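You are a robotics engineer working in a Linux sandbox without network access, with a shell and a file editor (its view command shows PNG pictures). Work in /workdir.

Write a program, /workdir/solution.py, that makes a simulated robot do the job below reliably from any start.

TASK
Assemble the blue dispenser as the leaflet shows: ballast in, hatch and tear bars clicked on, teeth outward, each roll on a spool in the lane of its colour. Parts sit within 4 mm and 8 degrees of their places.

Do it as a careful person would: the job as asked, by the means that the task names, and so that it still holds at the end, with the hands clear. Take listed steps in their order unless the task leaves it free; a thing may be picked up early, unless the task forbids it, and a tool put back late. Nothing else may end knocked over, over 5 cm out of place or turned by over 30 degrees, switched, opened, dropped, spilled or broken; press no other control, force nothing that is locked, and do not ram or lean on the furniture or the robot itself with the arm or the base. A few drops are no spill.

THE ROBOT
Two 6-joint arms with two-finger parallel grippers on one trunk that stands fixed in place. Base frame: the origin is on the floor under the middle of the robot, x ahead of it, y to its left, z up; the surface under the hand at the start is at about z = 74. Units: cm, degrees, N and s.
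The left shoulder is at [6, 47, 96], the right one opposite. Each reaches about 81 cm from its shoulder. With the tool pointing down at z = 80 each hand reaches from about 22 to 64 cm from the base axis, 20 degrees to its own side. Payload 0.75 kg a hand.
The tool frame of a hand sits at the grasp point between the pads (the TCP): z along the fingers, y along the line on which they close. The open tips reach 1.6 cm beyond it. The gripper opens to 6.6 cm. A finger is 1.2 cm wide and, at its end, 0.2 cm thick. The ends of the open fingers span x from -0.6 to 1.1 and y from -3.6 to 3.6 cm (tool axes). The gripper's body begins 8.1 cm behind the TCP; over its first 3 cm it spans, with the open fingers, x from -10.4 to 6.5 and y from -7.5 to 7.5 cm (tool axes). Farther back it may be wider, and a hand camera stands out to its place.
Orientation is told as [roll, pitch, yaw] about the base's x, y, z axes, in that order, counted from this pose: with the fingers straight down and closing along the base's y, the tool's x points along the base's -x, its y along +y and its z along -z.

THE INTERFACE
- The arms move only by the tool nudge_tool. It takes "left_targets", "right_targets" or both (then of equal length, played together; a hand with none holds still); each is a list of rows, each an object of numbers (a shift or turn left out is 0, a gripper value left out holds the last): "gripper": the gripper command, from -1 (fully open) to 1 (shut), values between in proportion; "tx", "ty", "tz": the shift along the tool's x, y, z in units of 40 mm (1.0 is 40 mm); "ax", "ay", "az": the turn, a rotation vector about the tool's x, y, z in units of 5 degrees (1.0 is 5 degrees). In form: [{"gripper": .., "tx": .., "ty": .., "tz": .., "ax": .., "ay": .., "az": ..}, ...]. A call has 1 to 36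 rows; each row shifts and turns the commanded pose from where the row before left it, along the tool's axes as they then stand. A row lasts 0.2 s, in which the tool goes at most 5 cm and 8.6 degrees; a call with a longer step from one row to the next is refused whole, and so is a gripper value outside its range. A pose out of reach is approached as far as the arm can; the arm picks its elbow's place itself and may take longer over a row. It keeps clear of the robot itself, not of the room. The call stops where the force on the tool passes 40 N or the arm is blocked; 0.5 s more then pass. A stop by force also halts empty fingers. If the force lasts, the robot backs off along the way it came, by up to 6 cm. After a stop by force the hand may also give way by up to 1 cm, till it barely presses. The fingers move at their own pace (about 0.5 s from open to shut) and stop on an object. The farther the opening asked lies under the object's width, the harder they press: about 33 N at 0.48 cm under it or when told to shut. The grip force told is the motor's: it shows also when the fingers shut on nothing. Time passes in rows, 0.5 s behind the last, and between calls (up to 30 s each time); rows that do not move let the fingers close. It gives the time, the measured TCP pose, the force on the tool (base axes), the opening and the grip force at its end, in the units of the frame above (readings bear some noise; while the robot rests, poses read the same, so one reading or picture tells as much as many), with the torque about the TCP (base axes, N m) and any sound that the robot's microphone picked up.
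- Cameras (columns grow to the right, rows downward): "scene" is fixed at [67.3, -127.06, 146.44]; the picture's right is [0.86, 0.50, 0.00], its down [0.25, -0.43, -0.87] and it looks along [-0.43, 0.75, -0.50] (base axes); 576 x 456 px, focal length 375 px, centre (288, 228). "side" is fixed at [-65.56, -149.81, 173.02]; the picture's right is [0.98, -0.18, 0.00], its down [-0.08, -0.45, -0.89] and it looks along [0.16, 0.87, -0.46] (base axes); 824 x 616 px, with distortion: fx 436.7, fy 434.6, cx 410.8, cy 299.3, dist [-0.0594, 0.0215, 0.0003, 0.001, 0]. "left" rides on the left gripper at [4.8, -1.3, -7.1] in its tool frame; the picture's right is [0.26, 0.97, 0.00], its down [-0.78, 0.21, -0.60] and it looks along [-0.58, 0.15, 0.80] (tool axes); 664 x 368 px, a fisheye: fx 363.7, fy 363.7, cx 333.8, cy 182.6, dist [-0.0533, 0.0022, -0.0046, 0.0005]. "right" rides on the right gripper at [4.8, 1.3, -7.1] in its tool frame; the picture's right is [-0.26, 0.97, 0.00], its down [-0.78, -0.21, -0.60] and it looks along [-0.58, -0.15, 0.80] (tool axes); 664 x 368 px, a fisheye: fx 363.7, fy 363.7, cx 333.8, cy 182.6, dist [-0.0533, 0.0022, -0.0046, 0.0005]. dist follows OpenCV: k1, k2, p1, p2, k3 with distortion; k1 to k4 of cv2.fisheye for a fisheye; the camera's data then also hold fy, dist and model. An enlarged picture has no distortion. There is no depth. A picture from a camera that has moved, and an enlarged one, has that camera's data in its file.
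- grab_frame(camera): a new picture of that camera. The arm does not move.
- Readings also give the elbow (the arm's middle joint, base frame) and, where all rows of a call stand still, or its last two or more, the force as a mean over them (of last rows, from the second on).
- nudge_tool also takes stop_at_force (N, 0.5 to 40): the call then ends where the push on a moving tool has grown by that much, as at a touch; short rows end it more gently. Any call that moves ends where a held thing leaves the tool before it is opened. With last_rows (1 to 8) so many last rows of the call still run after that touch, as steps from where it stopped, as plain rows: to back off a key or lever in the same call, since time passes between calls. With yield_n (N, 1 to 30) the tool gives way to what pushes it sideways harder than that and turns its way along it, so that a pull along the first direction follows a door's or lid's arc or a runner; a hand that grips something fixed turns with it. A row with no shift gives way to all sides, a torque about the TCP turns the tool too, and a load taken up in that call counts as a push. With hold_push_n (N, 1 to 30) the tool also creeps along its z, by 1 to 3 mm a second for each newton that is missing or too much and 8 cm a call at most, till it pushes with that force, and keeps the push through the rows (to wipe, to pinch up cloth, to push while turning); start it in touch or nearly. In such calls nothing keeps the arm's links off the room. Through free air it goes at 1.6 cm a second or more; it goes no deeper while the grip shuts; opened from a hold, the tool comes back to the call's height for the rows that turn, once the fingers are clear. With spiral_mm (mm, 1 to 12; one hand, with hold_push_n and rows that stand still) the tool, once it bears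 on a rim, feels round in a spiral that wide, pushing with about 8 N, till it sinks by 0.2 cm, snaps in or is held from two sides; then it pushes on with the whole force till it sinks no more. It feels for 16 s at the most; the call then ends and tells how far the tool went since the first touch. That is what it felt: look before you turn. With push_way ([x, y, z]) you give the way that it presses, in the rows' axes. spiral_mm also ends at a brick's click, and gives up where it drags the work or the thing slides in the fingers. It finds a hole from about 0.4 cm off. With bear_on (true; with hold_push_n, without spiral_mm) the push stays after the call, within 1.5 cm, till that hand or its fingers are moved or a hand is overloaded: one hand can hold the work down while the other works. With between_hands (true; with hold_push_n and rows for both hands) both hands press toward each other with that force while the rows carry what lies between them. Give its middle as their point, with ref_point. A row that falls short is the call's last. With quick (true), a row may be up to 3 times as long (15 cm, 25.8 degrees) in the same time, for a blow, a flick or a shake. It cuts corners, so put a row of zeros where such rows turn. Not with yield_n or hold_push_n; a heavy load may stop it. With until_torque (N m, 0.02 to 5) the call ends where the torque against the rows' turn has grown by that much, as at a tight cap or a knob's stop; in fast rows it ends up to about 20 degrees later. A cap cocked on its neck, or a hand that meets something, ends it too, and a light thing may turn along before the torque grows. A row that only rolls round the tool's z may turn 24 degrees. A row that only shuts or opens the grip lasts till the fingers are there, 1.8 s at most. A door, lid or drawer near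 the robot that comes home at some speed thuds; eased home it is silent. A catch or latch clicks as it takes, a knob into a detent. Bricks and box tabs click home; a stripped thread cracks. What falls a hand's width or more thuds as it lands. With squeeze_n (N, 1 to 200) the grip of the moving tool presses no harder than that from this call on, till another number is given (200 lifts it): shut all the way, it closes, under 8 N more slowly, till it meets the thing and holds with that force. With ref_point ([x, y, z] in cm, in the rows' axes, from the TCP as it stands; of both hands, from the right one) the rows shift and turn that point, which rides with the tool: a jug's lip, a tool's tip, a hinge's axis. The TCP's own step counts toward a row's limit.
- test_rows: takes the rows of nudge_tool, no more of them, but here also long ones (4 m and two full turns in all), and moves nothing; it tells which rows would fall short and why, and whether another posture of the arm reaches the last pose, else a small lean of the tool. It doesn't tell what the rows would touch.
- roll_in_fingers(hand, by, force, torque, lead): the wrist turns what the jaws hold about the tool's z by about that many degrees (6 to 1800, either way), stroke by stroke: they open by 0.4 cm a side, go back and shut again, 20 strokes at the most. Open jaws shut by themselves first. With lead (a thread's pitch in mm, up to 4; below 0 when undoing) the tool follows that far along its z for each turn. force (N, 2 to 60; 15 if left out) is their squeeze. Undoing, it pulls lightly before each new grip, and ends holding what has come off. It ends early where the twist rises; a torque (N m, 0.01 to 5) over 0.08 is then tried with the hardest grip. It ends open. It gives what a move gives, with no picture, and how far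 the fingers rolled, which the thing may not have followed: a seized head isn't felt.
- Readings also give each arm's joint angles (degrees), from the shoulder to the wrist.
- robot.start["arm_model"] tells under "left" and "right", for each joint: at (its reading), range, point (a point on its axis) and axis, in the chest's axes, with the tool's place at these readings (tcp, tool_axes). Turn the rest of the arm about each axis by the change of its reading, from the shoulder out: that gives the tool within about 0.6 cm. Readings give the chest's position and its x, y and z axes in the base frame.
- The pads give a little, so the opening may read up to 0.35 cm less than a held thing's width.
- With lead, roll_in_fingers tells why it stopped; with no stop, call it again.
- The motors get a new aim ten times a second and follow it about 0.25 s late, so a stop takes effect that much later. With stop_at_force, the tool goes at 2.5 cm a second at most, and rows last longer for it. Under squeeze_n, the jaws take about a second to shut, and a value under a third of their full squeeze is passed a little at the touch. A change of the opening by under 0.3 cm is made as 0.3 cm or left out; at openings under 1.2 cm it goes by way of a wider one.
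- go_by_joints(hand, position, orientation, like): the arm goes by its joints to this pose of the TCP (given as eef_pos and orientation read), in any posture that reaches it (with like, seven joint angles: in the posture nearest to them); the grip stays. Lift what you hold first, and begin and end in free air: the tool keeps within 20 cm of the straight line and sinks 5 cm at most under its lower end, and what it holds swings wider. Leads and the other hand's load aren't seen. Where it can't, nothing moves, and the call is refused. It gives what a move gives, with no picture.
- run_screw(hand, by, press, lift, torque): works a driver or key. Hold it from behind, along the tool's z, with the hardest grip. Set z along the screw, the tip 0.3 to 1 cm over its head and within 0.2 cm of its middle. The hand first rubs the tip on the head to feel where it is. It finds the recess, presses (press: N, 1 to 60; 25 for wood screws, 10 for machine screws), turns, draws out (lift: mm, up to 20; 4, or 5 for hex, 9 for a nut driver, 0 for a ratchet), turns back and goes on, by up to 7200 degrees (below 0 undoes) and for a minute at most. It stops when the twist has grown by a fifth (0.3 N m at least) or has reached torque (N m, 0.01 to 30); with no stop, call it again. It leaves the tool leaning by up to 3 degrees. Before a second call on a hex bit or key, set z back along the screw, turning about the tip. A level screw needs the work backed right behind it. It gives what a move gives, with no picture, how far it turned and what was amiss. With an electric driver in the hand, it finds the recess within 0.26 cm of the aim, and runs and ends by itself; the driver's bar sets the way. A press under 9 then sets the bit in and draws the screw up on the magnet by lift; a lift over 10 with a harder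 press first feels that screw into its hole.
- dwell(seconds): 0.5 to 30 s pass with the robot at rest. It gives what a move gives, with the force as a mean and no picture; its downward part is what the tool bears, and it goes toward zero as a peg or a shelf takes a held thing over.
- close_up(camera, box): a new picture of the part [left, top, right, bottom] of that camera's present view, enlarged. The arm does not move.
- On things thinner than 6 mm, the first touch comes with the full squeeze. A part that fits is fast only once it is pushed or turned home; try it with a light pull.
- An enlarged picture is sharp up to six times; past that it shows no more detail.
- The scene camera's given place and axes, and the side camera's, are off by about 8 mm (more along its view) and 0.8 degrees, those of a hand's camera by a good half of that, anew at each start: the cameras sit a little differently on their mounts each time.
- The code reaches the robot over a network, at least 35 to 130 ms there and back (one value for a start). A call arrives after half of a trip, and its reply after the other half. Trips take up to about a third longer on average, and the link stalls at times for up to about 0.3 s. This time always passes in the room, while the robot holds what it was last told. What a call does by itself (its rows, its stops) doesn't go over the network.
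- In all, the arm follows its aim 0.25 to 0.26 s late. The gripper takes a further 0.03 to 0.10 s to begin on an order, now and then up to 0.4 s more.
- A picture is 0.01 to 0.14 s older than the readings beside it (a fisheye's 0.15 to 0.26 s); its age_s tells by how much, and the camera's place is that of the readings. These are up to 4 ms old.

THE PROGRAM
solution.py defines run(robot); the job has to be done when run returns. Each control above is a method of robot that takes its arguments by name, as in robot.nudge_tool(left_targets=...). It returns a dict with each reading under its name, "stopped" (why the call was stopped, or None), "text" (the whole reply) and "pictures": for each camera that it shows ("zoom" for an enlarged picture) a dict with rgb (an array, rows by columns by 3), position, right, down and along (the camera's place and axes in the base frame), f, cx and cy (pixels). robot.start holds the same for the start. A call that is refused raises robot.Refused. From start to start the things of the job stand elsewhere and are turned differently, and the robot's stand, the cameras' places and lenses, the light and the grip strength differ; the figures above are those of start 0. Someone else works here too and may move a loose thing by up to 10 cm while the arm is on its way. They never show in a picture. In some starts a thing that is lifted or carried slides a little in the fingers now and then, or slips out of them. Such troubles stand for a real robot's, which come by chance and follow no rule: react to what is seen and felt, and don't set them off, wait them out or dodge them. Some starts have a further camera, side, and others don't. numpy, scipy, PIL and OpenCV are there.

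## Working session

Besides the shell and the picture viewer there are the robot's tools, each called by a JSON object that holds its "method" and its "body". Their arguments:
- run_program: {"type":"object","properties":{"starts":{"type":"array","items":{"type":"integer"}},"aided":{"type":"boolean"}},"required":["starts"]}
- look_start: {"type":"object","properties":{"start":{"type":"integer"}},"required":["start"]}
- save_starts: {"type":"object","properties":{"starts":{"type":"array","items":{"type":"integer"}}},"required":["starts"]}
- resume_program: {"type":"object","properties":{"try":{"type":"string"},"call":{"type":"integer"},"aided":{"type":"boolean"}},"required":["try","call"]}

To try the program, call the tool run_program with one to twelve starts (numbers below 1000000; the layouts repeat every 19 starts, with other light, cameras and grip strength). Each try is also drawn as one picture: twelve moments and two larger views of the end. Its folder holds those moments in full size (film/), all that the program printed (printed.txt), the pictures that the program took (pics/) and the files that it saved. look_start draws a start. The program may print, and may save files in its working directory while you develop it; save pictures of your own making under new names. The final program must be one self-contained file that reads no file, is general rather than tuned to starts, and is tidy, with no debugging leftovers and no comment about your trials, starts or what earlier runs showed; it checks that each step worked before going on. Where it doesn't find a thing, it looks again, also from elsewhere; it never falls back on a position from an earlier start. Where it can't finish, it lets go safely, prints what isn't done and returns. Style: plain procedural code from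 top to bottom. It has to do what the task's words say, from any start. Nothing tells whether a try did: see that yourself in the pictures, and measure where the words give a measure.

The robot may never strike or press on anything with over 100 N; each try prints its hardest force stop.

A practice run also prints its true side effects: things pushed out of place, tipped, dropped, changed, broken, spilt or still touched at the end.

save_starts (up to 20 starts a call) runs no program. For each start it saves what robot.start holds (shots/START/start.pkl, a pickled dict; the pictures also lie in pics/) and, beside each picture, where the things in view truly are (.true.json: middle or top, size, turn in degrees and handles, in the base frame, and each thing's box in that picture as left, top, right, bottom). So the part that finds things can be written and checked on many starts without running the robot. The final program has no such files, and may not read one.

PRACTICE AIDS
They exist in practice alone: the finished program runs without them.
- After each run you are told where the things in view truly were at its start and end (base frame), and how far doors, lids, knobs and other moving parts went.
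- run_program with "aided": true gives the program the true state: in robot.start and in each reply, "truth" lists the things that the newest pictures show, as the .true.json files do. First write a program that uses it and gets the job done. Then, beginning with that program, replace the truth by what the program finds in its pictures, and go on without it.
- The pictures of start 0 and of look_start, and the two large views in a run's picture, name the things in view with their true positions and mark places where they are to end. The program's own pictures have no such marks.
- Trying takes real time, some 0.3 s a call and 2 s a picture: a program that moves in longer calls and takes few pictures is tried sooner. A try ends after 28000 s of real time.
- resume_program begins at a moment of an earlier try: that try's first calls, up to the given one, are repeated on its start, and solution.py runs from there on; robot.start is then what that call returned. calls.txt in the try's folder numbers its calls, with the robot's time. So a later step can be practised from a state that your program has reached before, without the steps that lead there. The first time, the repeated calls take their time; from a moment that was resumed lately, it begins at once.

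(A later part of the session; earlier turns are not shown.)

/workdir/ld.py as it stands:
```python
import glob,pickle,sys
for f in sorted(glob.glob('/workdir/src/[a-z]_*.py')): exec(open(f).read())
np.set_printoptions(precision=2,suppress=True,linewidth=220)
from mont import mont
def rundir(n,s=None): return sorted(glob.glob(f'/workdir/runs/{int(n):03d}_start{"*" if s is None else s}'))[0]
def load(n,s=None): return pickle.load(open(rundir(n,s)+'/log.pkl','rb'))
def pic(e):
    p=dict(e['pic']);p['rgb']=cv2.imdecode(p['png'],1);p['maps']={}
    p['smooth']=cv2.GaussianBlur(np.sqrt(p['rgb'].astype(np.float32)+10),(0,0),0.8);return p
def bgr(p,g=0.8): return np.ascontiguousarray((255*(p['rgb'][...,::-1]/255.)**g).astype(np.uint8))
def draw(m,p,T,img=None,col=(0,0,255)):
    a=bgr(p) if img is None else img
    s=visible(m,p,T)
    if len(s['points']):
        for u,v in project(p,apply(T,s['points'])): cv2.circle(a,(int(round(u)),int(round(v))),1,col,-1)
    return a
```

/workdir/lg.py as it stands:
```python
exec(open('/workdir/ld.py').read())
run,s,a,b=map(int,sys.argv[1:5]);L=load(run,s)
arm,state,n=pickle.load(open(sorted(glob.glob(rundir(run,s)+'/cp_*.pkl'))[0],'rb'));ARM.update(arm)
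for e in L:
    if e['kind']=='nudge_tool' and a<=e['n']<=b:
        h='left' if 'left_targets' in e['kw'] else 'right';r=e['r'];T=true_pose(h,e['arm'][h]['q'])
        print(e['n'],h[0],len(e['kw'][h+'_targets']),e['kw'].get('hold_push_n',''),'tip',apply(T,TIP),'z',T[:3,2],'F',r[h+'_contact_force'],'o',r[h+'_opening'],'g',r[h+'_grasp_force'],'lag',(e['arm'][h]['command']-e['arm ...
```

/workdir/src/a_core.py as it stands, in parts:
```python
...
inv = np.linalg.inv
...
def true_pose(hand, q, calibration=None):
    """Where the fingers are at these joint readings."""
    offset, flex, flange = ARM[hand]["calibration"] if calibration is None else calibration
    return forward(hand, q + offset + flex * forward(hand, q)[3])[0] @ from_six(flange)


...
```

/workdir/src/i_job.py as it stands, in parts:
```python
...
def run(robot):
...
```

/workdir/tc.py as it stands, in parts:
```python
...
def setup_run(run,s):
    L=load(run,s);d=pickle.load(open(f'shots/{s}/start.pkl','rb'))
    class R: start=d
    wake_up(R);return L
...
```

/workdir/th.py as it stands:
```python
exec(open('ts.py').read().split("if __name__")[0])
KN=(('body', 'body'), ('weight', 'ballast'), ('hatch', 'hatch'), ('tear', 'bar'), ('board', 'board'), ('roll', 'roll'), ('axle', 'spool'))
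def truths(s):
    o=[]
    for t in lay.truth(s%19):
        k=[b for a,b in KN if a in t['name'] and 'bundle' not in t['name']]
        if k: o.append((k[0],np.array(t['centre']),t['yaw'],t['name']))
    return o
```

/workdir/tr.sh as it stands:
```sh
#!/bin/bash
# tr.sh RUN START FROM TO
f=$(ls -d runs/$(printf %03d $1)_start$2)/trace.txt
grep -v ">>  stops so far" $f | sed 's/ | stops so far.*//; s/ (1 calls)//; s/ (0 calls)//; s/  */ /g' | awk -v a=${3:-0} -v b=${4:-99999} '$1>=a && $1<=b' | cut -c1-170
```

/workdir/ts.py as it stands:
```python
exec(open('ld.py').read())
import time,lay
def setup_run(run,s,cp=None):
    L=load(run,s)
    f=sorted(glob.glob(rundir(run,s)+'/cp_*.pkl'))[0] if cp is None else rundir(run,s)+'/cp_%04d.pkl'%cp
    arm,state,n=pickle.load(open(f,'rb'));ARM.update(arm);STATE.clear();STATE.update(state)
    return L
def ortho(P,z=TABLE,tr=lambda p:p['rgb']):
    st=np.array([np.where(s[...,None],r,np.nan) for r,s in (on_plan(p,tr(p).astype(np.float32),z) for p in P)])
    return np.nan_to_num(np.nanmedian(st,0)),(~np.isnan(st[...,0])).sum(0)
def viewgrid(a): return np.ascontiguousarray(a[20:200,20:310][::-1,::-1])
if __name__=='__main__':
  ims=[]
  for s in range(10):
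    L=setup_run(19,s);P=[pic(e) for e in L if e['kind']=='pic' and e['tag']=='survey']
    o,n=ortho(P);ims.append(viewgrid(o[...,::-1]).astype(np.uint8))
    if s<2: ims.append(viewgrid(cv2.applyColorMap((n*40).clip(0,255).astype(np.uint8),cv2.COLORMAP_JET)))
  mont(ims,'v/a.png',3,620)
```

```bash
cd /workdir && python3 lg.py 20 0 73 76 | cut -c1-150; python3 lg.py 20 3 420 423 | cut -c1-150; python3 lg.py 25 15 415 417 | cut -c1-150; ./tr.sh 20 0 66 76 | tail -6;  ./tr.sh 20 3 410 423 | tail -6; echo; for r in 20 24 25; do for d in runs/0${r}_start*; do s=${d##*start}; ./tr.sh $r $s | awk -v s="$r:$s" '/ (take|seize|line_up|peek|pass_over|put_down|press|confirm|push_home|let_go|bear_down|dip) /{c=$2} /fit (hatch|ballast|spool|pinched|reel|bar)/ && (c=="line_up"||c=="put_down"||c=="seize"){l=$0; sub(/.*\[/,"",l); sub(/\].*/,"",l); split(l,v," "); if (v[1]^2+v[3]^2>0.16) print s, c, $0}'; done; done | head -40
```

```text
73 r 6  tip [ 56.58 -29.59  75.7 ] z [ 0.19  0.39 -0.9 ] F [-1.9, 0.6, -10.1] o 1.16 g 33.3 lag [ 0.1 -6.4 -0.7 -3.8  4.7  4.7]
75 r 17  tip [ 56.08 -29.66  78.97] z [ 0.17  0.39 -0.91] F [12.5, 4.4, 0.1] o 0.0 g 25.6 lag [ 31.4  14.6 -34.2  -3.8  20.8  -1.6]
76 r 5  tip [ 56.31 -27.13  83.45] z [ 0.15  0.4  -0.9 ] F [5.4, 1.8, -1.1] o 3.0 g 0.1 lag [ 0.  -0.6  0.3  0.  -0.2 -0. ]
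420 l 5  tip [54.56 25.41 76.  ] z [ 0.01 -0.   -1.  ] F [-2.5, 2.0, -8.2] o 1.33 g 32.9 lag [-0.1 -6.5  0.  -0.1  4.9 -0.1]
422 l 15  tip [54.13 25.47 79.67] z [-0.01  0.01 -1.  ] F [5.3, -5.3, 1.8] o 0.0 g 25.7 lag [-19.4  -6.    5.7  -4.   -4.3 -48.1]
423 r 5  tip [ 28.37 -41.8   96.84] z [ 0.04  0.01 -1.  ] F [3.3, 1.6, 2.2] o 3.95 g 0.1 lag [-0.1 -1.8  0.6  0.3  0.2 -0.4]
415 l 2  tip [37.9  26.35 75.88] z [ 0.  0. -1.] F [4.2, -2.4, 4.6] o 3.35 g 0.0 lag [-0.3  0.2  1.4  0.2 -1.2 -0.7]
416 l 5  tip [37.81 26.4  75.83] z [ 0.    0.01 -1.  ] F [-0.6, 1.8, 6.9] o 1.48 g 33.1 lag [-0.3  0.2  1.3  0.1 -1.2 -0.7]
417 l 6  tip [37.78 26.37 80.13] z [ 0.  0. -1.] F [1.9, -2.1, -1.0] o 0.0 g 22.7 lag [ 0.  -1.9  0.6 -0.4 -0.8  0.3]
 74 fit ballast q=0.72 [ 0.05 0.06 -0.01 0.16 -0.39 0.34] 
 74 plan ((0 right w1.1/t26 None) place 1)
 74 line_up ballast body [ 0. -5.4 1. ] 3.40
 75 >> stopped in row 4 (right hand): the held thing left the tool; the commanded pose is now the measured one stopped in row 4 (right hand): the held thing left the tool
 75 !! line_up the ballast slipped out of the fingers
 75 recover
 421 plan ((0 left w1.5/t5 None) place 42)
 421 line_up roll spool [0. 0. 0.] 3.50
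 422 >> stopped in row 5 (left hand): the held thing left the tool; the commanded pose is now the measured one stops so far: 1, the hardest at 40 N | stopped in row 5 (le
 422 !! line_up the roll slipped out of the fingers
 422 !! slip_on the roll slipped out of the fingers
 422 recover

20:3 line_up  103 fit ballast q=0.77 [ 0.34 0.06 0.37 0.07 -9.92 1.12] many
20:3 line_up  315 fit reel q=0.64 [ -1.08 -0.51 -0.02 -0.64 1.33 -15.21] many
24:0 line_up  86 fit ballast q=0.84 [ 0.28 0.02 0.54 -0.79 3.12 0.28]
24:3 line_up  436 fit spool q=0.73 [-0.2 0.02 0.82 -0.01 -3.16 -0.01]
24:4 seize  148 fit hatch q=0.74 [-0.34 0.43 0.37 4.75 -0.52 4.15]
24:4 seize  148 fit hatch q=0.70 [-0.36 0.07 0.4 -1.76 -0.46 -2.96]
24:7 seize  200 fit bar q=0.78 [ -0.3 -0.01 0.27 0.66 -10.82 0.36]
24:8 seize  185 fit bar q=0.53 [-0.55 0.03 -0.08 -2.94 -2.83 -1.31]
24:8 line_up  345 fit spool q=0.60 [ 1.46 -0.05 0.14 -0.07 -0.02 -0.01]
24:8 line_up  345 fit spool q=0.55 [ 1.65 -0.14 0.07 -0.05 0. -1.34]
24:8 line_up  352 fit spool q=0.42 [ 0.53 -1.08 0.1 -0.03 -0.12 0.01]
24:8 line_up  352 fit spool q=0.44 [ 0.6 -1.29 -0.01 0.05 0.01 -0.21]
25:1 seize  491 fit pinched reel q=0.65 [ 0.13 0.02 -0.41 -1.06 -0.45 -0.43]
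25:10 seize  332 fit reel q=0.71 [ 0.09 -0.03 0.46 0.54 1.54 1.12]
25:11 line_up  357 fit reel q=0.58 [-0.48 -0.01 0.01 1.77 -9.96 0.14]
25:11 line_up  357 fit reel q=0.49 [ 0.57 0.13 -0.17 -0.63 8.18 -2.56]
25:14 line_up  243 fit bar q=0.53 [ 0.99 0.08 0.29 2.32 16.59 1.57]
25:15 line_up  291 fit reel q=0.95 [ 0.01 -0.02 0.53 0.38 -0.4 0.01]
25:15 seize  394 fit spool q=0.24 [ 0.24 0.06 0.56 -2.94 4.25 -0.04]
25:16 seize  185 fit bar q=0.67 [ -0.34 0.01 0.25 0.17 -12.98 0. ]
25:17 seize  152 fit hatch q=0.75 [-0.37 -0.05 0.41 -0.8 -1.41 0.08]
25:17 seize  152 fit hatch q=0.72 [-0.44 0.01 0.48 -0.54 -5.99 -5.05]
25:17 seize  172 fit hatch q=0.81 [-0.38 0.06 0.41 -1.86 -7.2 -6.39]
25:18 seize  509 fit reel q=0.88 [-0.18 -0.05 0.56 1.85 -3.52 0.16]
25:4 seize  105 fit hatch q=0.41 [-0.52 0.25 0.06 6.56 -2.14 11.61]
25:4 seize  105 fit hatch q=0.79 [-0.67 0.03 0.41 0.6 -0.31 -1.08]
25:4 seize  188 fit bar q=0.78 [ -0.32 -0. 0.29 -0.8 -11.83 -0.16]
25:5 seize  320 fit reel q=0.86 [-0.06 0.01 0.41 -0.75 -1.02 0.05]
25:7 seize  166 fit bar q=0.81 [ -0.3 -0.01 0.27 0.67 -10.74 0.45]
```

```bash
cd /workdir && cat > t9.py <<'E'
exec(open('th.py').read())
import subprocess
for s in (0,1,5,7,10,11,14,15,16,18):
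    L=setup_run(25,s);tr=subprocess.run(['./tr.sh','25',str(s)],capture_output=True,text=True).stdout.split('\n')
    for i,l in enumerate(tr):
        if ' dip 1.' in l:
            n=int(l.split()[0]);k=3 if '3 calls' in l else 2 if '2 calls' in l else 1;n0=n-k+1
            ps=[e for e in L if e['kind']=='pic' and e['tag']=='peek roll' and e['n']<n][-2:];h=ps[0]['pic']['hand']
            S=[T for k_,T in ps[0]['fits'] if k_=='spool'][-1];IH=inv(ps[1]['tool'])@ps[1]['fits'][0][1]
            o=''
            for m in (n0-1,n0,n):
                e=next(e for e in L if e['kind']=='nudge_tool' and e['n']==m);R=true_pose(h,e['arm'][h]['q'])@IH
                F=np.array(e['r'][h+'_contact_force'])
                o+=' | %s F%4.1f o%.2f'%(R[:3,:3].T@(R-S)[:3,3],F[2],e['r'][h+'_opening'])
            e=next((e for e in L if e['kind']=='pic' and e['tag'].startswith('push_home') and e['n']>n))
            S2=[T for k_,T in e['fits'] if k_=='spool'][-1]
            print(s,n,h[0],'t%2.0f'%np.degrees(np.arccos(abs(IH[2,2]))),k,o,'spool moved',(R[:3,:3].T@(S2-S)[:3,3])[:2],'POKE'*any('poke' in x for x in tr[i:i+12]))
E
python3 t9.py | sed 's/  */ /g'
```

```text
0 236 r t44 2 | [-0.04 0.04 3.49] F 3.2 o1.49 | [ 0.38 -0.13 2.88] F 6.6 o1.46 | [0.16 0.11 1.81] F 2.5 o1.56 spool moved [ 0.25 -0.07] 
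0 336 l t14 2 | [-0.06 0.03 3.62] F 3.4 o1.46 | [-0.33 -0.05 2.45] F 9.7 o1.49 | [0.05 0.19 1.09] F 1.3 o1.50 spool moved [ 0.1 -0.3] 
0 429 l t 0 1 | [-0.02 0.07 3.53] F 4.2 o1.34 | [ 0.1 -0.01 1.77] F 4.3 o1.36 | [ 0.1 -0.01 1.77] F 4.3 o1.36 spool moved [0.04 0.09] 
1 304 l t25 1 | [ 0.05 -0.02 3.51] F 3.8 o1.48 | [ 0.19 -0.11 2.13] F 3.3 o1.51 | [ 0.19 -0.11 2.13] F 3.3 o1.51 spool moved [0.09 0.02] 
1 478 l t36 2 | [0.03 0.02 3.5 ] F 2.3 o1.48 | [-0.04 0.17 2.25] F 9.0 o1.54 | [ 0.04 -0.01 1.36] F 3.5 o1.54 spool moved [ 0.17 -0.19] 
1 695 l t 0 2 | [-0.06 0. 3.38] F 2.5 o1.46 | [ 0.2 -0.21 2.53] F13.1 o1.48 | [-0.09 0. 1.47] F 1.6 o1.48 spool moved [-0.16 0.03] 
5 290 r t26 2 | [ 0.05 -0.03 3.41] F 1.6 o1.45 | [-0.19 -0.16 2.27] F 7.5 o1.45 | [-0.12 0.06 1.6 ] F 3.8 o1.51 spool moved [-0. -0.13] 
5 368 l t14 1 | [ 0.07 -0.05 3.49] F 2.7 o1.48 | [ 0.04 -0.09 2.03] F 4.5 o1.51 | [ 0.04 -0.09 2.03] F 4.5 o1.51 spool moved [-0.17 -0.03] 
5 444 r t26 2 | [-0.02 0.01 3.52] F 3.3 o1.48 | [-0.42 -0.03 2.42] F 7.9 o1.50 | [0. 0.32 1.09] F 1.5 o1.53 spool moved [-0.01 0.27] 
7 329 l t35 2 | [0.03 0.03 3.4 ] F 2.6 o1.49 | [0.18 0.14 2.53] F 8.3 o1.51 | [0.14 0.04 1.83] F 3.8 o1.55 spool moved [ 0.19 -0.08] 
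7 404 l t 0 2 | [0.04 0.05 3.55] F 3.6 o1.46 | [0.31 0.09 2.41] F10.5 o1.51 | [-0.1 -0.02 1.48] F 1.3 o1.48 spool moved [-0.08 0.16] 
7 512 l t 0 2 | [0.05 0.03 3.47] F 3.0 o1.48 | [ 0.25 -0.34 2.54] F13.3 o1.49 | [ 0.21 -0.23 1.7 ] F 4.6 o1.60 spool moved [ 0.15 -0.36] POKE
10 296 r t44 3 | [-0.05 -0.03 3.39] F 3.3 o1.58 | [-0.67 -0.18 3.25] F 8.3 o1.58 | [-0.95 0.09 3.21] F 6.4 o1.58 spool moved [-0.46 -0.21] 
10 309 r t42 2 | [ 0.01 -0.05 3.46] F 3.0 o1.56 | [-0.38 -0.15 2.91] F10.2 o1.56 | [-0.09 0.29 1.63] F 3.1 o1.54 spool moved [-0.5 -0.28] 
10 439 l t 0 1 | [0.02 0.01 3.5 ] F 3.5 o1.44 | [-0.09 -0.08 1.74] F 4.1 o1.44 | [-0.09 -0.08 1.74] F 4.1 o1.44 spool moved [-0.06 0.06] 
10 568 l t 0 1 | [-0.01 0.02 3.52] F 2.2 o1.40 | [ 0.07 -0.1 1.73] F 4.3 o1.42 | [ 0.07 -0.1 1.73] F 4.3 o1.42 spool moved [-0.01 -0.14] 
11 241 r t26 2 | [-0.03 0.02 3.49] F 2.2 o1.47 | [ 0.48 -0.12 2.68] F 8.4 o1.47 | [-0.17 0.06 1.11] F 1.2 o1.54 spool moved [-0.1 -0.1] 
11 308 l t 0 1 | [-0.03 -0.01 3.55] F 3.4 o1.47 | [-0.14 0.02 1.72] F 3.8 o1.50 | [-0.14 0.02 1.72] F 3.8 o1.50 spool moved [-0.15 0.12] 
11 518 l t 0 2 | [-0.01 0.03 3.41] F 2.4 o1.44 | [ 0.18 -0.31 2.64] F11.0 o1.47 | [ 0.14 -0.12 2.08] F 7.8 o1.54 spool moved [ 0.06 -0.15] POKE
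14 286 l t 0 1 | [0.04 0.03 3.49] F 3.8 o1.39 | [ 0.08 -0.09 1.63] F 3.2 o1.39 | [ 0.08 -0.09 1.63] F 3.2 o1.39 spool moved [0.1 0.03] 
14 367 l t 0 2 | [0.06 0.01 3.38] F 3.6 o1.45 | [ 0.31 -0.12 2.35] F10.3 o1.51 | [-0.18 -0.17 1.23] F 0.5 o1.45 spool moved [-0.24 -0.15] 
14 551 l t 0 1 | [-0.01 -0.02 3.58] F 4.2 o1.48 | [-0.11 -0.02 1.53] F 3.6 o1.48 | [-0.11 -0.02 1.53] F 3.6 o1.48 spool moved [-0. 0.13] 
15 253 r t36 2 | [ 0.04 -0.08 3.64] F 1.7 o1.48 | [ 0.33 -0.18 2.52] F 7.2 o1.48 | [-0.06 0.06 1.28] F 2.5 o1.48 spool moved [-0.12 0.1 ] 
15 332 l t26 2 | [-0.01 0.03 3.46] F 0.9 o1.48 | [ 0.29 -0.13 2.59] F 7.6 o1.51 | [-0.14 -0.07 0.97] F 0.3 o1.55 spool moved [-0.01 -0.7 ] 
15 467 l t 0 2 | [-0.01 -0.01 3.47] F 4.0 o1.37 | [-0.03 -0.46 2.48] F 9.2 o1.40 | [ 0.07 -0.24 1.57] F 5.6 o1.48 spool moved [-0. -0.3] 
16 328 r t35 1 | [ 0.03 -0.09 3.63] F 3.4 o1.51 | [ 0.08 -0.08 1.57] F 2.6 o1.51 | [ 0.08 -0.08 1.57] F 2.6 o1.51 spool moved [0. 0.08] 
16 421 l t14 1 | [-0. -0.04 3.42] F 3.3 o1.35 | [ 0.02 -0.11 1.69] F 4.0 o1.35 | [ 0.02 -0.11 1.69] F 4.0 o1.35 spool moved [-0.02 0.03] 
16 501 l t14 1 | [-0.02 -0.04 3.5 ] F 1.1 o1.40 | [-0.1 -0.08 1.87] F 3.6 o1.41 | [-0.1 -0.08 1.87] F 3.6 o1.41 spool moved [0. 0.01] 
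18 320 r t44 2 | [-0.07 0. 3.44] F 2.2 o1.48 | [0.28 0.01 2.6 ] F 7.9 o1.50 | [-0.17 0.09 1.1 ] F 0.8 o1.57 spool moved [-0.15 -0.43] 
18 405 l t 1 2 | [-0.01 -0.04 3.55] F 3.5 o1.40 | [-0.01 -0.3 2.62] F10.4 o1.41 | [-0. -0.19 1.94] F 5.8 o1.50 spool moved [-0.01 -0.19] 
18 479 l t 0 2 | [0.04 0.02 3.48] F 3.5 o1.40 | [ 0.19 -0.27 2.53] F11.4 o1.41 | [ 0.17 -0.15 1.79] F 5.7 o1.48 spool moved [ 0.02 -0.22] POKE
```

```bash
cd /workdir && wc -l src/*.py && cat src/a_core.py
```

```text
  294 src/a_core.py
  340 src/b_edges.py
  157 src/c_room.py
  143 src/d_calib.py
   86 src/e_look.py
  176 src/f_survey.py
  262 src/g_plan.py
  245 src/h_handle.py
  175 src/i_job.py
 1878 total
"""Assembles the three-lane tape dispenser with two arms and their hand cameras. Units: cm, degrees, N."""
import itertools

import cv2
import numpy as np
from scipy import ndimage
from scipy.optimize import least_squares
from scipy.spatial import ConvexHull, cKDTree
from scipy.spatial.transform import Rotation

TABLE = 74.0
HANDS = ("right", "left")
OTHER = {"right": "left", "left": "right"}
DOWN = np.diag([-1.0, 1.0, -1.0])   # tool axes with the fingers straight down
OPEN = 6.6
TIP = np.array([0.33, 0.0, 1.5])    # middle between the fingertips, in the tool frame

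STATE = {}                          # the robot, its last reply, the things found
ARM = {}                            # for each hand: calibration, joints, command, load


class Trouble(Exception):
    """A step that did not work."""


# ---------------------------------------------------------------- poses

inv = np.linalg.inv
norm = np.linalg.norm


def pose(place=(0, 0, 0), axes=np.eye(3)):
    T = np.zeros(np.broadcast_shapes(np.shape(place)[:-1], np.shape(axes)[:-2]) + (4, 4))
    T[..., :3, :3], T[..., :3, 3], T[..., 3, 3] = axes, place, 1
    return T


def turn(axis, degrees):
    c, s = np.cos(np.radians(degrees)), np.sin(np.radians(degrees))
    if axis == "x":
        return np.array([[1, 0, 0], [0, c, -s], [0, s, c]])
    if axis == "y":
        return np.array([[c, 0, s], [0, 1, 0], [-s, 0, c]])
    return np.array([[c, -s, 0], [s, c, 0], [0, 0, 1]])


def apply(T, points):
    """Points, moved by one pose or by each of many."""
    return np.asarray(points, float) @ np.swapaxes(T[..., :3, :3], -1, -2) + (T[:, None, :3, 3] if T.ndim > 2 else T[:3, 3])


def from_six(six):
    return pose(six[..., :3], Rotation.from_rotvec(np.radians(six[..., 3:])).as_matrix())


def to_six(T):
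    return np.r_[T[:3, 3], Rotation.from_matrix(T[:3, :3]).as_rotvec(degrees=True)]


def lifted(T, height):
    return pose((0, 0, height)) @ T


def turned(T, degrees):
    """The pose turned about the upright line through its own origin."""
    return pose(T[:3, 3], turn("z", degrees) @ T[:3, :3])


def heading(vector):
    return np.degrees(np.arctan2(vector[1], vector[0]))


def flat(x, y, yaw, z=TABLE):
    return pose((x, y, z), turn("z", yaw))


def slid(old, new):
    """The pose old, shifted and turned as far towards new as it can go without rising or tilting."""
    return pose(np.r_[new[:2, 3], old[2, 3]], turn("z", to_six(new @ inv(old))[5]) @ old[:3, :3])


def gap(A, B):
    """Distance and angle between two poses."""
    six = to_six(inv(A) @ B)
    return norm(six[:3]), norm(six[3:])


def straight(A, B, step=1.0):
    six = to_six(inv(A) @ B)
    count = max(1, int(np.ceil(max(norm(six[:3]) / step, norm(six[3:]) / (2 * step)))))
    return [A @ from_six(six * i / count) for i in range(1, count + 1)]


# ---------------------------------------------------------------- the arms' kinematics

SHOULDER = {"left": np.array([6.0, 47.0, 96.0]), "right": np.array([6.0, -47.0, 96.0])}
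AXES = "zyyzyz"
LINKS = np.array([[0, 0, 0], [5.955, 0, 30], [0, 0, 30], [0, 0, 0], [0, 0, 19.97], [0, 0, 0]])
LINK_MASS = np.array([0, 0.79, 0.32, 0.41, 0.115, 0.55])
LINK_MIDDLE = np.array([[0, 0, 0], [2, 0, 20], [0, 0, 10.5], [0, 0, -5], [0, 0, 4.7], [-1, 0, -8]])
JOINT_MIN = np.array([-100, -60, 24, -150, 12, -170])
JOINT_MAX = np.array([100, 70, 165, 150, 121, 170])


def forward(hand, q):
    """Tool pose, the joints' places and axes, and the gravity torque on each joint."""
    R, p = np.eye(3), SHOULDER[hand]
    axes, places, middles = [], [], []
    for axis, angle, link, middle in zip(AXES, q, LINKS, LINK_MIDDLE):
        axes.append(R[:, "xyz".index(axis)])
        places.append(p)
        R = R @ turn(axis, angle)
        middles.append(p + R @ middle)
        p = p + R @ link
    axes, places = np.array(axes), np.array(places)
    mass = np.cumsum(LINK_MASS[::-1])[::-1, None]
    lever = np.cumsum((np.array(middles) * LINK_MASS[:, None])[::-1], axis=0)[::-1] - places * mass
    return pose(p, R), places, axes, 0.0981 * (axes[:, 1] * lever[:, 0] - axes[:, 0] * lever[:, 1])


def backward(hand, T):
    """Joint angles for one tool pose or many; not numbers beyond the arm's length."""
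    x, y, z = np.moveaxis(T[..., :3, 3] - LINKS[4, 2] * T[..., :3, 2] - SHOULDER[hand], -1, 0)
    out, upper, fore = np.hypot(x, y), norm(LINKS[1]), LINKS[2, 2]
    cosine = (out ** 2 + z ** 2 - upper ** 2 - fore ** 2) / (2 * upper * fore)
    bend, crank = np.arccos(np.where(np.abs(cosine) < 1, cosine, np.nan)), np.arctan2(LINKS[1, 0], LINKS[1, 2])
    swing, pitch = np.arctan2(y, x), np.arctan2(out, z) - np.arctan2(fore * np.sin(bend), upper + fore * cosine) + bend
    ahead, left, up = np.moveaxis(T[..., :3, :3], (-2, -1), (0, 1))
    radial, across = np.cos(swing) * ahead + np.sin(swing) * left, np.cos(swing) * left - np.sin(swing) * ahead
    under, along = np.cos(pitch) * radial - np.sin(pitch) * up, np.sin(pitch) * radial + np.cos(pitch) * up
    wrist = np.arctan2(across[2], under[2]), np.arccos(np.clip(along[2], -1, 1)), np.arctan2(along[1], -along[0])
    return np.degrees(np.stack([swing, pitch - bend - crank, bend + crank, *wrist], axis=-1))


def true_pose(hand, q, calibration=None):
    """Where the fingers are at these joint readings."""
    offset, flex, flange = ARM[hand]["calibration"] if calibration is None else calibration
    return forward(hand, q + offset + flex * forward(hand, q)[3])[0] @ from_six(flange)


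def joints_for(hand, T):
    """The joint readings that bring the fingers to T."""
    offset, flex, flange = ARM[hand]["calibration"]
    q = backward(hand, T @ inv(from_six(flange))) - offset
    q = q - flex * forward(hand, q)[3]
    if not np.all((q > JOINT_MIN) & (q < JOINT_MAX)):
        raise Trouble("a pose is out of the %s arm's reach" % hand)
    return q


def strain(hand, T):
    """How awkward each of these tool poses is for the arm; infinite out of reach."""
    q = backward(hand, T) - ARM[hand]["calibration"][0]
    beyond = np.maximum((-80, -40, 55, 0, 36, -110) - q, q - (80, 50, 140, 0, 106, 110)).clip(0)
    cost = np.sum((beyond / (10, 10, 14, 90, 11, 40)) ** 2, axis=-1)
    return np.where(np.all((q > JOINT_MIN + 4) & (q < JOINT_MAX - 4), axis=-1), cost, np.inf)


def tool(hand):
    return true_pose(hand, ARM[hand]["q"])


def read_pose(reply, hand):
    axes = Rotation.from_euler("xyz", reply[hand + "_orientation"], degrees=True).as_matrix() @ DOWN
    return pose(reply[hand + "_eef_pos"], axes)


def take_readings(reply):
    heard = reply.get("text", "").partition("heard:")[2].partition("\n")[0]
    if "snap" in heard or "pop" in heard:
        STATE["snapped"] = heard.rfind("snap") > heard.rfind("pop")
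    for hand in HANDS:
        q = backward(hand, read_pose(reply, hand))
        if not np.isnan(q).any():
            ARM[hand]["q"] = q
        ARM[hand]["opening"] = reply[hand + "_opening"]


def forget(thing):
    STATE["things"] = [other for other in STATE["things"] if other is not thing]


def nudge(hand, rows, **options):
    """One call of nudge_tool, after which the hands must still hold what they held; tells why it stopped."""
    reply = STATE["robot"].nudge_tool(**{hand + "_targets": rows}, **options)
    take_readings(reply)
    if reply["stopped"] or "hold_push_n" in options:
        ARM[hand]["command"], ARM[hand]["side"] = ARM[hand]["q"] + SAG, np.zeros(6)
    for arm in ARM.values():
        thing = arm["holds"]
        if thing and arm["opening"] < thing["width"] - 0.5:
            arm["holds"] = None
            forget(thing)
            raise Trouble("the %s slipped out of the fingers" % thing["kind"])
    return reply["stopped"]


# ---------------------------------------------------------------- motion against the joints' friction

SLACK = np.array([0.33, 2.4, 0.75, 0.5, 0.8, 0.5])        # dead band of each joint
SAG = np.array([0.0, -0.6, 0.28, 0.0, -0.2, -0.05])       # middle of that band
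STICK = np.array([0.06, 0.04, 0.1, 0.2, 0.12, 0.3])       # steps too small to be worth a joint's jump
BACK = np.array([0.8, 3.2, 1.4, 1.2, 1.6, 1.2])           # enough to get each joint moving the other way
STIFFNESS = np.array([34, 94, 280, 18, 14, 10])           # N m per radian


def send(hand, commands, opening=None, **options):
    """Plays commanded joint angles as rows of nudge_tool; returns why it stopped, or None."""
    arm = ARM[hand]
    rows, T = [], forward(hand, arm["command"])[0]
    for command in commands:
        for target in straight(T, forward(hand, command)[0], 4.2):
            six = to_six(inv(T) @ target) / [4, 4, 4, 5, 5, 5]
            rows.append(dict(zip(("tx", "ty", "tz", "ax", "ay", "az"), six.tolist())))
            T = target
    if opening is not None:
        rows[0]["gripper"] = float(np.clip(1 - opening / 3.3, -1, 1))
    arm["command"] = commands[-1]
    for first in range(0, len(rows), 35):
        stopped = nudge(hand, rows[first:first + 35] + [{}], **options)
        if stopped:
            return stopped
    return None


def follow(hand, path, opening=None, **options):
    """Moves through joint readings, crossing each joint's dead band where it turns back."""
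    arm = ARM[hand]
    reached, lag, side = arm["q"].copy(), arm["command"] - arm["q"], arm["side"].copy()
    commands = []
    for q in path:
        moves = np.abs(q - reached) > STICK
        new_side = np.where(moves, np.sign(q - reached), side)
        lag = lag + (new_side - side) * SLACK / 2
        reached, side = np.where(moves, q, reached), new_side
        commands.append(reached + lag)
    arm["side"] = side
    return send(hand, commands, opening, **options)


def settle(hand, T, within=0.06, tries=10, point=TIP, way=(0, 0, -1)):
    """Backs off and comes in again along way until a point of the tool is that near; returns its miss."""
    arm = ARM[hand]
    goal, behind = joints_for(hand, T), joints_for(hand, pose(-0.5 * np.array(way)) @ T)
    side = np.where((np.abs(goal - behind) > 0.05) | (arm["side"] == 0), np.copysign(1, goal - behind), arm["side"])
    for attempt in range(tries + 1):
        miss = apply(T, point) - apply(tool(hand), point)
        across = norm(miss - way * np.array(miss @ way))
        left = max(across, abs(miss @ way) / 2.5, gap(tool(hand), T)[1] / 12)
        if left < within * (1 + attempt / tries) or attempt == tries:
            return left
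        aim = arm["command"] + (side - arm["side"]) * SLACK / 2 + (goal - arm["q"]) * (1 if attempt < 2 else 0.55)
        arm["side"] = side
        if send(hand, [aim - side * BACK * share for share in (1, 1, 0.5, 0.25, 0)]):
            return left


def slide(hand, T, opening=None, step=1.0, **options):
    """Moves the fingers along a straight line."""
    return follow(hand, [joints_for(hand, P) for P in straight(tool(hand), T, step)], opening, **options)


def joint_line(hand, a, b, step=3.0):
    distance, angle = gap(forward(hand, a)[0], forward(hand, b)[0])
    count = 1 + int(max(distance / step, angle / (2 * step), np.abs(b - a).max() / (2 * step)))
    return [a + (b - a) * i / count for i in range(1, count + 1)]


def grip(hand, opening, **options):
    send(hand, [ARM[hand]["command"]] * 4, opening, **options)
    return ARM[hand]["opening"]


def wiggle(hand, radius):
    """Circles the hand's aim twice on the level, as far out as radius, and back to the middle."""
    T = forward(hand, ARM[hand]["command"])[0]
    shifts = [turn("z", 45 * i) @ (radius * min(1, i / 5, (18 - i) / 3), 0, 0) for i in range(1, 19)]
    send(hand, backward(hand, pose(shifts) @ T))


def press(hand, force, rows):
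    """Lets the hand sink straight down until it bears with that force."""
    here, below = (forward(hand, joints_for(hand, lifted(tool(hand), height)))[0] for height in (0, -0.3))
    way = (inv(here) @ below)[:3, 3]
    nudge(hand, [{}] * rows, hold_push_n=force, push_way=(way / norm(way)).tolist())


def bear_down(hand, force):
    """Presses on what the fingers already touch, aiming aside so that the soft joints push straight down."""
    T, places, axes, _ = forward(hand, ARM[hand]["q"] + ARM[hand]["calibration"][0])
    levers = np.cross(axes, apply(T, TIP) - places)
    way = -levers.T @ (levers[:, 2] / STIFFNESS)
    way /= norm(way)
    nudge(hand, [{}] * 12, hold_push_n=float(np.clip(-force * way[2], 1, 30)), push_way=(way @ T[:3, :3]).tolist())
```

```bash
cd /workdir && cat src/h_handle.py
```

```text
# ---------------------------------------------------------------- taking, passing and putting down

def seize(thing, hand, hold, T, distance):
    """Comes in from that distance and shuts the fingers on a thing seen at T."""
    way = -T[:3, :3] @ hold["out"]
    slide(hand, T @ backed(hold, distance))
    settle(hand, T @ backed(hold, distance), 0.11, way=way)
    slide(hand, T @ backed(hold, 0.6))
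    for _ in range(2):
        if (apply(T @ hold["G"], TIP) - apply(tool(hand), TIP)) @ way > 0.15:
            slide(hand, T @ hold["G"])
    width = grip(hand, 0)
    if abs(width - hold["width"]) > 0.5:
        grip(hand, hold["opening"])
        slide(hand, T @ backed(hold, distance + 2))
        raise Trouble("the fingers missed the %s" % thing["kind"])
    thing.update(hand=hand, hold=hold, in_hand=inv(tool(hand)) @ T, width=min(width, hold["width"]), fallen=False)
    ARM[hand]["holds"], ARM[OTHER[hand]]["holds"] = thing, None


def take(thing, pick):
    """Picks a thing up, unless a last look shows it to lie otherwise than the pick assumed."""
    _, hand, hold, index = pick
    thing["T"] = expected = alike(thing["kind"], thing["T"])[index]
    park(OTHER[hand])
    travel(hand, expected @ backed(hold, 3.2), hold["opening"])
    T = see_standing(thing, close_view(hand, outline(thing)))
    if np.all(np.array(gap(expected, T)) < (0.8, 8)):
        seize(thing, hand, hold, T, 2)
        slide(hand, lifted(T @ hold["G"], 4))
        see_held(thing)


def let_go(thing, extra):
    """Opens the fingers by so much and lifts them clear; returns the hand."""
    hand = thing["hand"]
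    thing["T"], thing["hand"], ARM[hand]["holds"] = where(thing), None, None
    for _ in range(3):
        if grip(hand, min(OPEN, thing["hold"]["width"] + extra)) > thing["width"] + extra / 2:
            break
    slide(hand, lifted(tool(hand), 4))
    return hand


def put_down(thing, spot):
    hand = thing["hand"]
    park(OTHER[hand])
    travel(hand, lifted(spot @ inv(thing["in_hand"]), 3))
    see_held(thing)
    slide(hand, lifted(spot @ inv(thing["in_hand"]), 0.8))
    press(hand, 3, 10)
    if where(thing)[2, 3] > spot[2, 3] + 1.0:
        raise Trouble("something is in the way of the %s" % thing["kind"])
    press(hand, 1, 6)
    let_go(thing, 1.6)
    thing["T"] = slid(spot, thing["T"])


def pass_over(thing, T, spin, hold):
    """The other hand takes the thing over in the air, at T."""
    giver, taker, given = thing["hand"], OTHER[thing["hand"]], thing["hold"]
    park(taker)
    travel(giver, T @ inv(thing["in_hand"]))
    see_held(thing)
    travel(taker, where(thing) @ spin @ backed(hold, 5), hold["opening"])
    picture = close_view(taker, outline(thing))
    picture["screens"].append((inv(tool(giver)) @ picture["camera"], finger_planes(ARM[giver]["opening"])))
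    quality, T = best_fit(refine(held_shape(thing), where(thing), picture, np.repeat((size, 4 * size), 3)) for size in (0.4, 0.7))
    if quality < SURE - 0.1:
        raise Trouble("the %s hand cannot make out the %s" % (taker, thing["kind"]))
    away = pose(6 * where(thing)[:3, :3] @ given["out"])
    seize(thing, taker, hold, T @ spin, 3)
    grip(giver, given["opening"])
    slide(giver, away @ tool(giver))
    see_held(thing)
    park(giver)


def bring(thing, goals, extra):
    """Gets a thing into a grasp that can set it in one of the goals; returns the index of that goal."""
    for other in STATE["things"]:
        if other.get("hand") and other is not thing:
            set_aside(other)
    for _ in range(12):
        cost, pick, action, detail = plan(thing, goals, extra, standing(thing))
        if cost == np.inf and thing.get("hand"):
            set_aside(thing)
            break
        elif cost == np.inf:
            make_room(thing, goals, extra)
        elif not thing.get("hand"):
            take(thing, pick)
        elif action == "put down":
            put_down(thing, detail)
        elif action == "pass":
            pass_over(thing, *detail)
        else:
            return detail
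    raise Trouble("the %s could not be brought to its place" % thing["kind"])


def make_room(thing, goals, extra):
    """Moves away the loose part that keeps the hands from a thing."""
    for other in sorted(standing(thing), key=lambda other: gap(other["T"], thing["T"])[0])[:6]:
        if other["kind"] in PINCHES and "seat" not in other and plan(thing, goals, extra, standing(thing, other))[0] < np.inf:
            spots, free = free_spots(other)
            spots = spots[free & (norm((spots - thing["T"])[..., :2, 3], axis=-1) > 20)]
            spots = spots[np.argsort(norm(spots[:, :2, 3] - (42, other["T"][1, 3]), axis=1))[:200]]
            put_down(other, spots[bring(other, spots, 1.6)])
            return
    raise Trouble("no grasp brings the %s to its place" % thing["kind"])


def set_aside(thing):
    """Lowers a held thing on to a free part of the table, however it lies in the fingers, and lets go."""
    hand, lean = thing["hand"], thing["in_hand"][:3, :3].T if thing["in_hand"][2, 2] < -0.6 else DOWN
    room = ndimage.distance_transform_edt(STATE["tabletop"] & (heights(0) <= TABLE))[::2, ::2] * CELL
    places = np.c_[PLAN[::2, ::2][room > 2], np.full(np.sum(room > 2), TABLE + 2)]
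    poses = pose(places)[:, None] @ np.array([pose(axes=turn("z", yaw) @ lean) for yaw in range(0, 360, 30)])
    costs = effort(hand, poses) + strain(hand, lifted(poses, 12)) - 3 * room[room > 2].clip(0, 10)[:, None]
    park(OTHER[hand])
    travel(hand, lifted(poses[np.unravel_index(costs.argmin(), costs.shape)], 12))
    for force, rows in ((3, 30), (3, 20), (1, 6)):
        press(hand, force, rows)
    let_go(thing, 2.0)
    forget(thing)


# ---------------------------------------------------------------- setting a held thing into its seat

def miss(thing, seat):
    """How far a thing is beside and above a seat, and how far it is turned from it."""
    T = where(thing)
    angle = np.degrees(np.arccos(min(1, abs(T[:3, 2] @ seat[:3, 2])))) if thing["kind"] in ROUND else gap(T, seat)[1]
    return norm((T - seat)[:2, 3]), (T - seat)[2, 3], angle


def see_seat(hand, thing, base, seat):
    """One picture of a thing and the base that it goes on; returns it and the seat's pose in the room."""
    picture = close_view(hand, np.vstack([outline(thing), (base["T"] @ seat)[:3, 3] + box(-4, 4, -4, 4, -1, 1)]))
    if thing.get("hand"):
        see_held(thing, picture)
    return picture, see_standing(base, picture) @ seat


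def hover(thing, place, height):
    hand, P = thing["hand"], place @ inv(thing["in_hand"])
    slide(hand, lifted(P, height + 0.5))
    slide(hand, lifted(P, height))
    settle(hand, lifted(P, height), point=thing["in_hand"][:3, 3])


def line_up(thing, base, seat, height):
    """Holds a thing that high over its seat on a base, as seen from the hand; returns the seat's pose in the room."""
    hand = thing["hand"]
    park(OTHER[hand])
    travel(hand, lifted(base["T"] @ seat @ inv(thing["in_hand"]), height + 2))
    place = see_seat(hand, thing, base, seat)[1]
    for attempt in range(4):
        hover(thing, place, height)
        place = see_seat(hand, thing, base, seat)[1]
        beside, above, angle = miss(thing, place)
        if abs(above - height) < 0.4 and max(beside / 0.05, angle / 0.8) < 1.5 + attempt / 2:
            break
    return place


def peek(thing, base, seat, height):
    """Looks past a held thing at a seat that it is going to hide, and comes over it; returns its pose in the room."""
    hand, mount, edges = thing["hand"], ARM[thing["hand"]]["mount"], MODELS[base["kind"]]["points"]
    edges = apply(base["T"], edges[(norm(edges[:, :2] - seat[:2, 3], axis=1) < 3.55) & (edges[:, 2] > 1)])
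    lens = dict(ARM[hand]["lens"], screens=[(mount, finger_planes(thing["width"])),
                                            (inv(thing["in_hand"]) @ mount, MODELS[thing["kind"]]["planes"])])
    shifts = np.array([shift for radius in range(0, 13, 2) for up in (0, 2, 5) for shift in circle(radius, up, 12)])
    poses = pose(shifts) @ lifted(base["T"] @ seat @ inv(thing["in_hand"]), height + 2)
    own, ground = hand_points(thing["width"], thing), heights(1.5)
    blurred = np.vstack([edges + shift for shift in circle(0.8, 0, 4)])
    merits = [min(0.7, in_sight(lens, apply(inv(T @ mount), blurred)).mean()) - (headroom(apply(T, own), ground) < 1) for T in poses]
    park(OTHER[hand])
    travel(hand, poses[np.argmax(merits - norm(shifts, axis=1) / 40 - strain(hand, poses) / 200)])
    place = see_seat(hand, thing, base, seat)[1]
    travel(hand, lifted(place @ inv(thing["in_hand"]), height + 2))
    see_held(thing)
    return place


def dip(thing, place, height):
    """Goes on straight down until a thing is that high over its place, wiggling it where it is caught on a rim."""
    slide(thing["hand"], lifted(tool(thing["hand"]), height - miss(thing, place)[1]), step=0.25)
    for radius in (0.35, 0.55):
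        if miss(thing, place)[1] > height + 0.35:
            wiggle(thing["hand"], radius)
    return miss(thing, place)[1]


def sink(thing, place, mouth, depth, forces):
    """Lowers a thing into a mouth that high over its place, then with growing force until it is no more than
    depth above the place; tells whether it is."""
    for force in forces:
        dip(thing, place, min(mouth, miss(thing, place)[1] - 0.6))
        press(thing["hand"], force, 8 + int(3 * max(0, miss(thing, place)[1])))
        if miss(thing, place)[1] < depth:
            press(thing["hand"], 1, 8)
            return True
    return False


def click(thing, place):
    """Presses a thing down until it is heard to snap in; tells whether it was."""
    STATE["snapped"] = False
    dip(thing, place, -0.05)
    press(thing["hand"], 4, 6)
    for force in (20, 27, 32):
        if not STATE["snapped"]:
            bear_down(thing["hand"], force)
    bear_down(thing["hand"], 6)
    return STATE["snapped"]


def poke(point):
    """Brings the shut fingertips of one hand just over a point; returns the hand."""
    options = options_for(pokes(), pose([point + (0, 0, 0.3)]), standing())
    if not options:
        raise Trouble("no finger reaches a thing that has to be pushed")
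    _, hand, hold, _ = options[0]
    park(OTHER[hand])
    travel(hand, pose(point) @ backed(hold, 2.5), 0)
    slide(hand, pose(point) @ backed(hold, 1))
    settle(hand, pose(point) @ backed(hold, 1), 0.15)
    return hand


def confirm(hand, thing, base, seat, within):
    """Looks whether a thing that was let go sits in its seat."""
    picture, place = see_seat(hand, thing, base, seat)
    picture = among_others(picture, thing)
    quality, thing["T"] = best_fit(refine(thing["kind"], T, picture, UNSETTLED) for T in (place, thing["T"]))
    beside, above, angle = miss(thing, place)
    if quality < SURE - 0.1:
        forget(thing)
    if quality < SURE - 0.1 or np.hypot(beside, above) > within or angle > 5:
        thing["fallen"] = True
        raise Trouble("the %s does not sit right" % thing["kind"])
```

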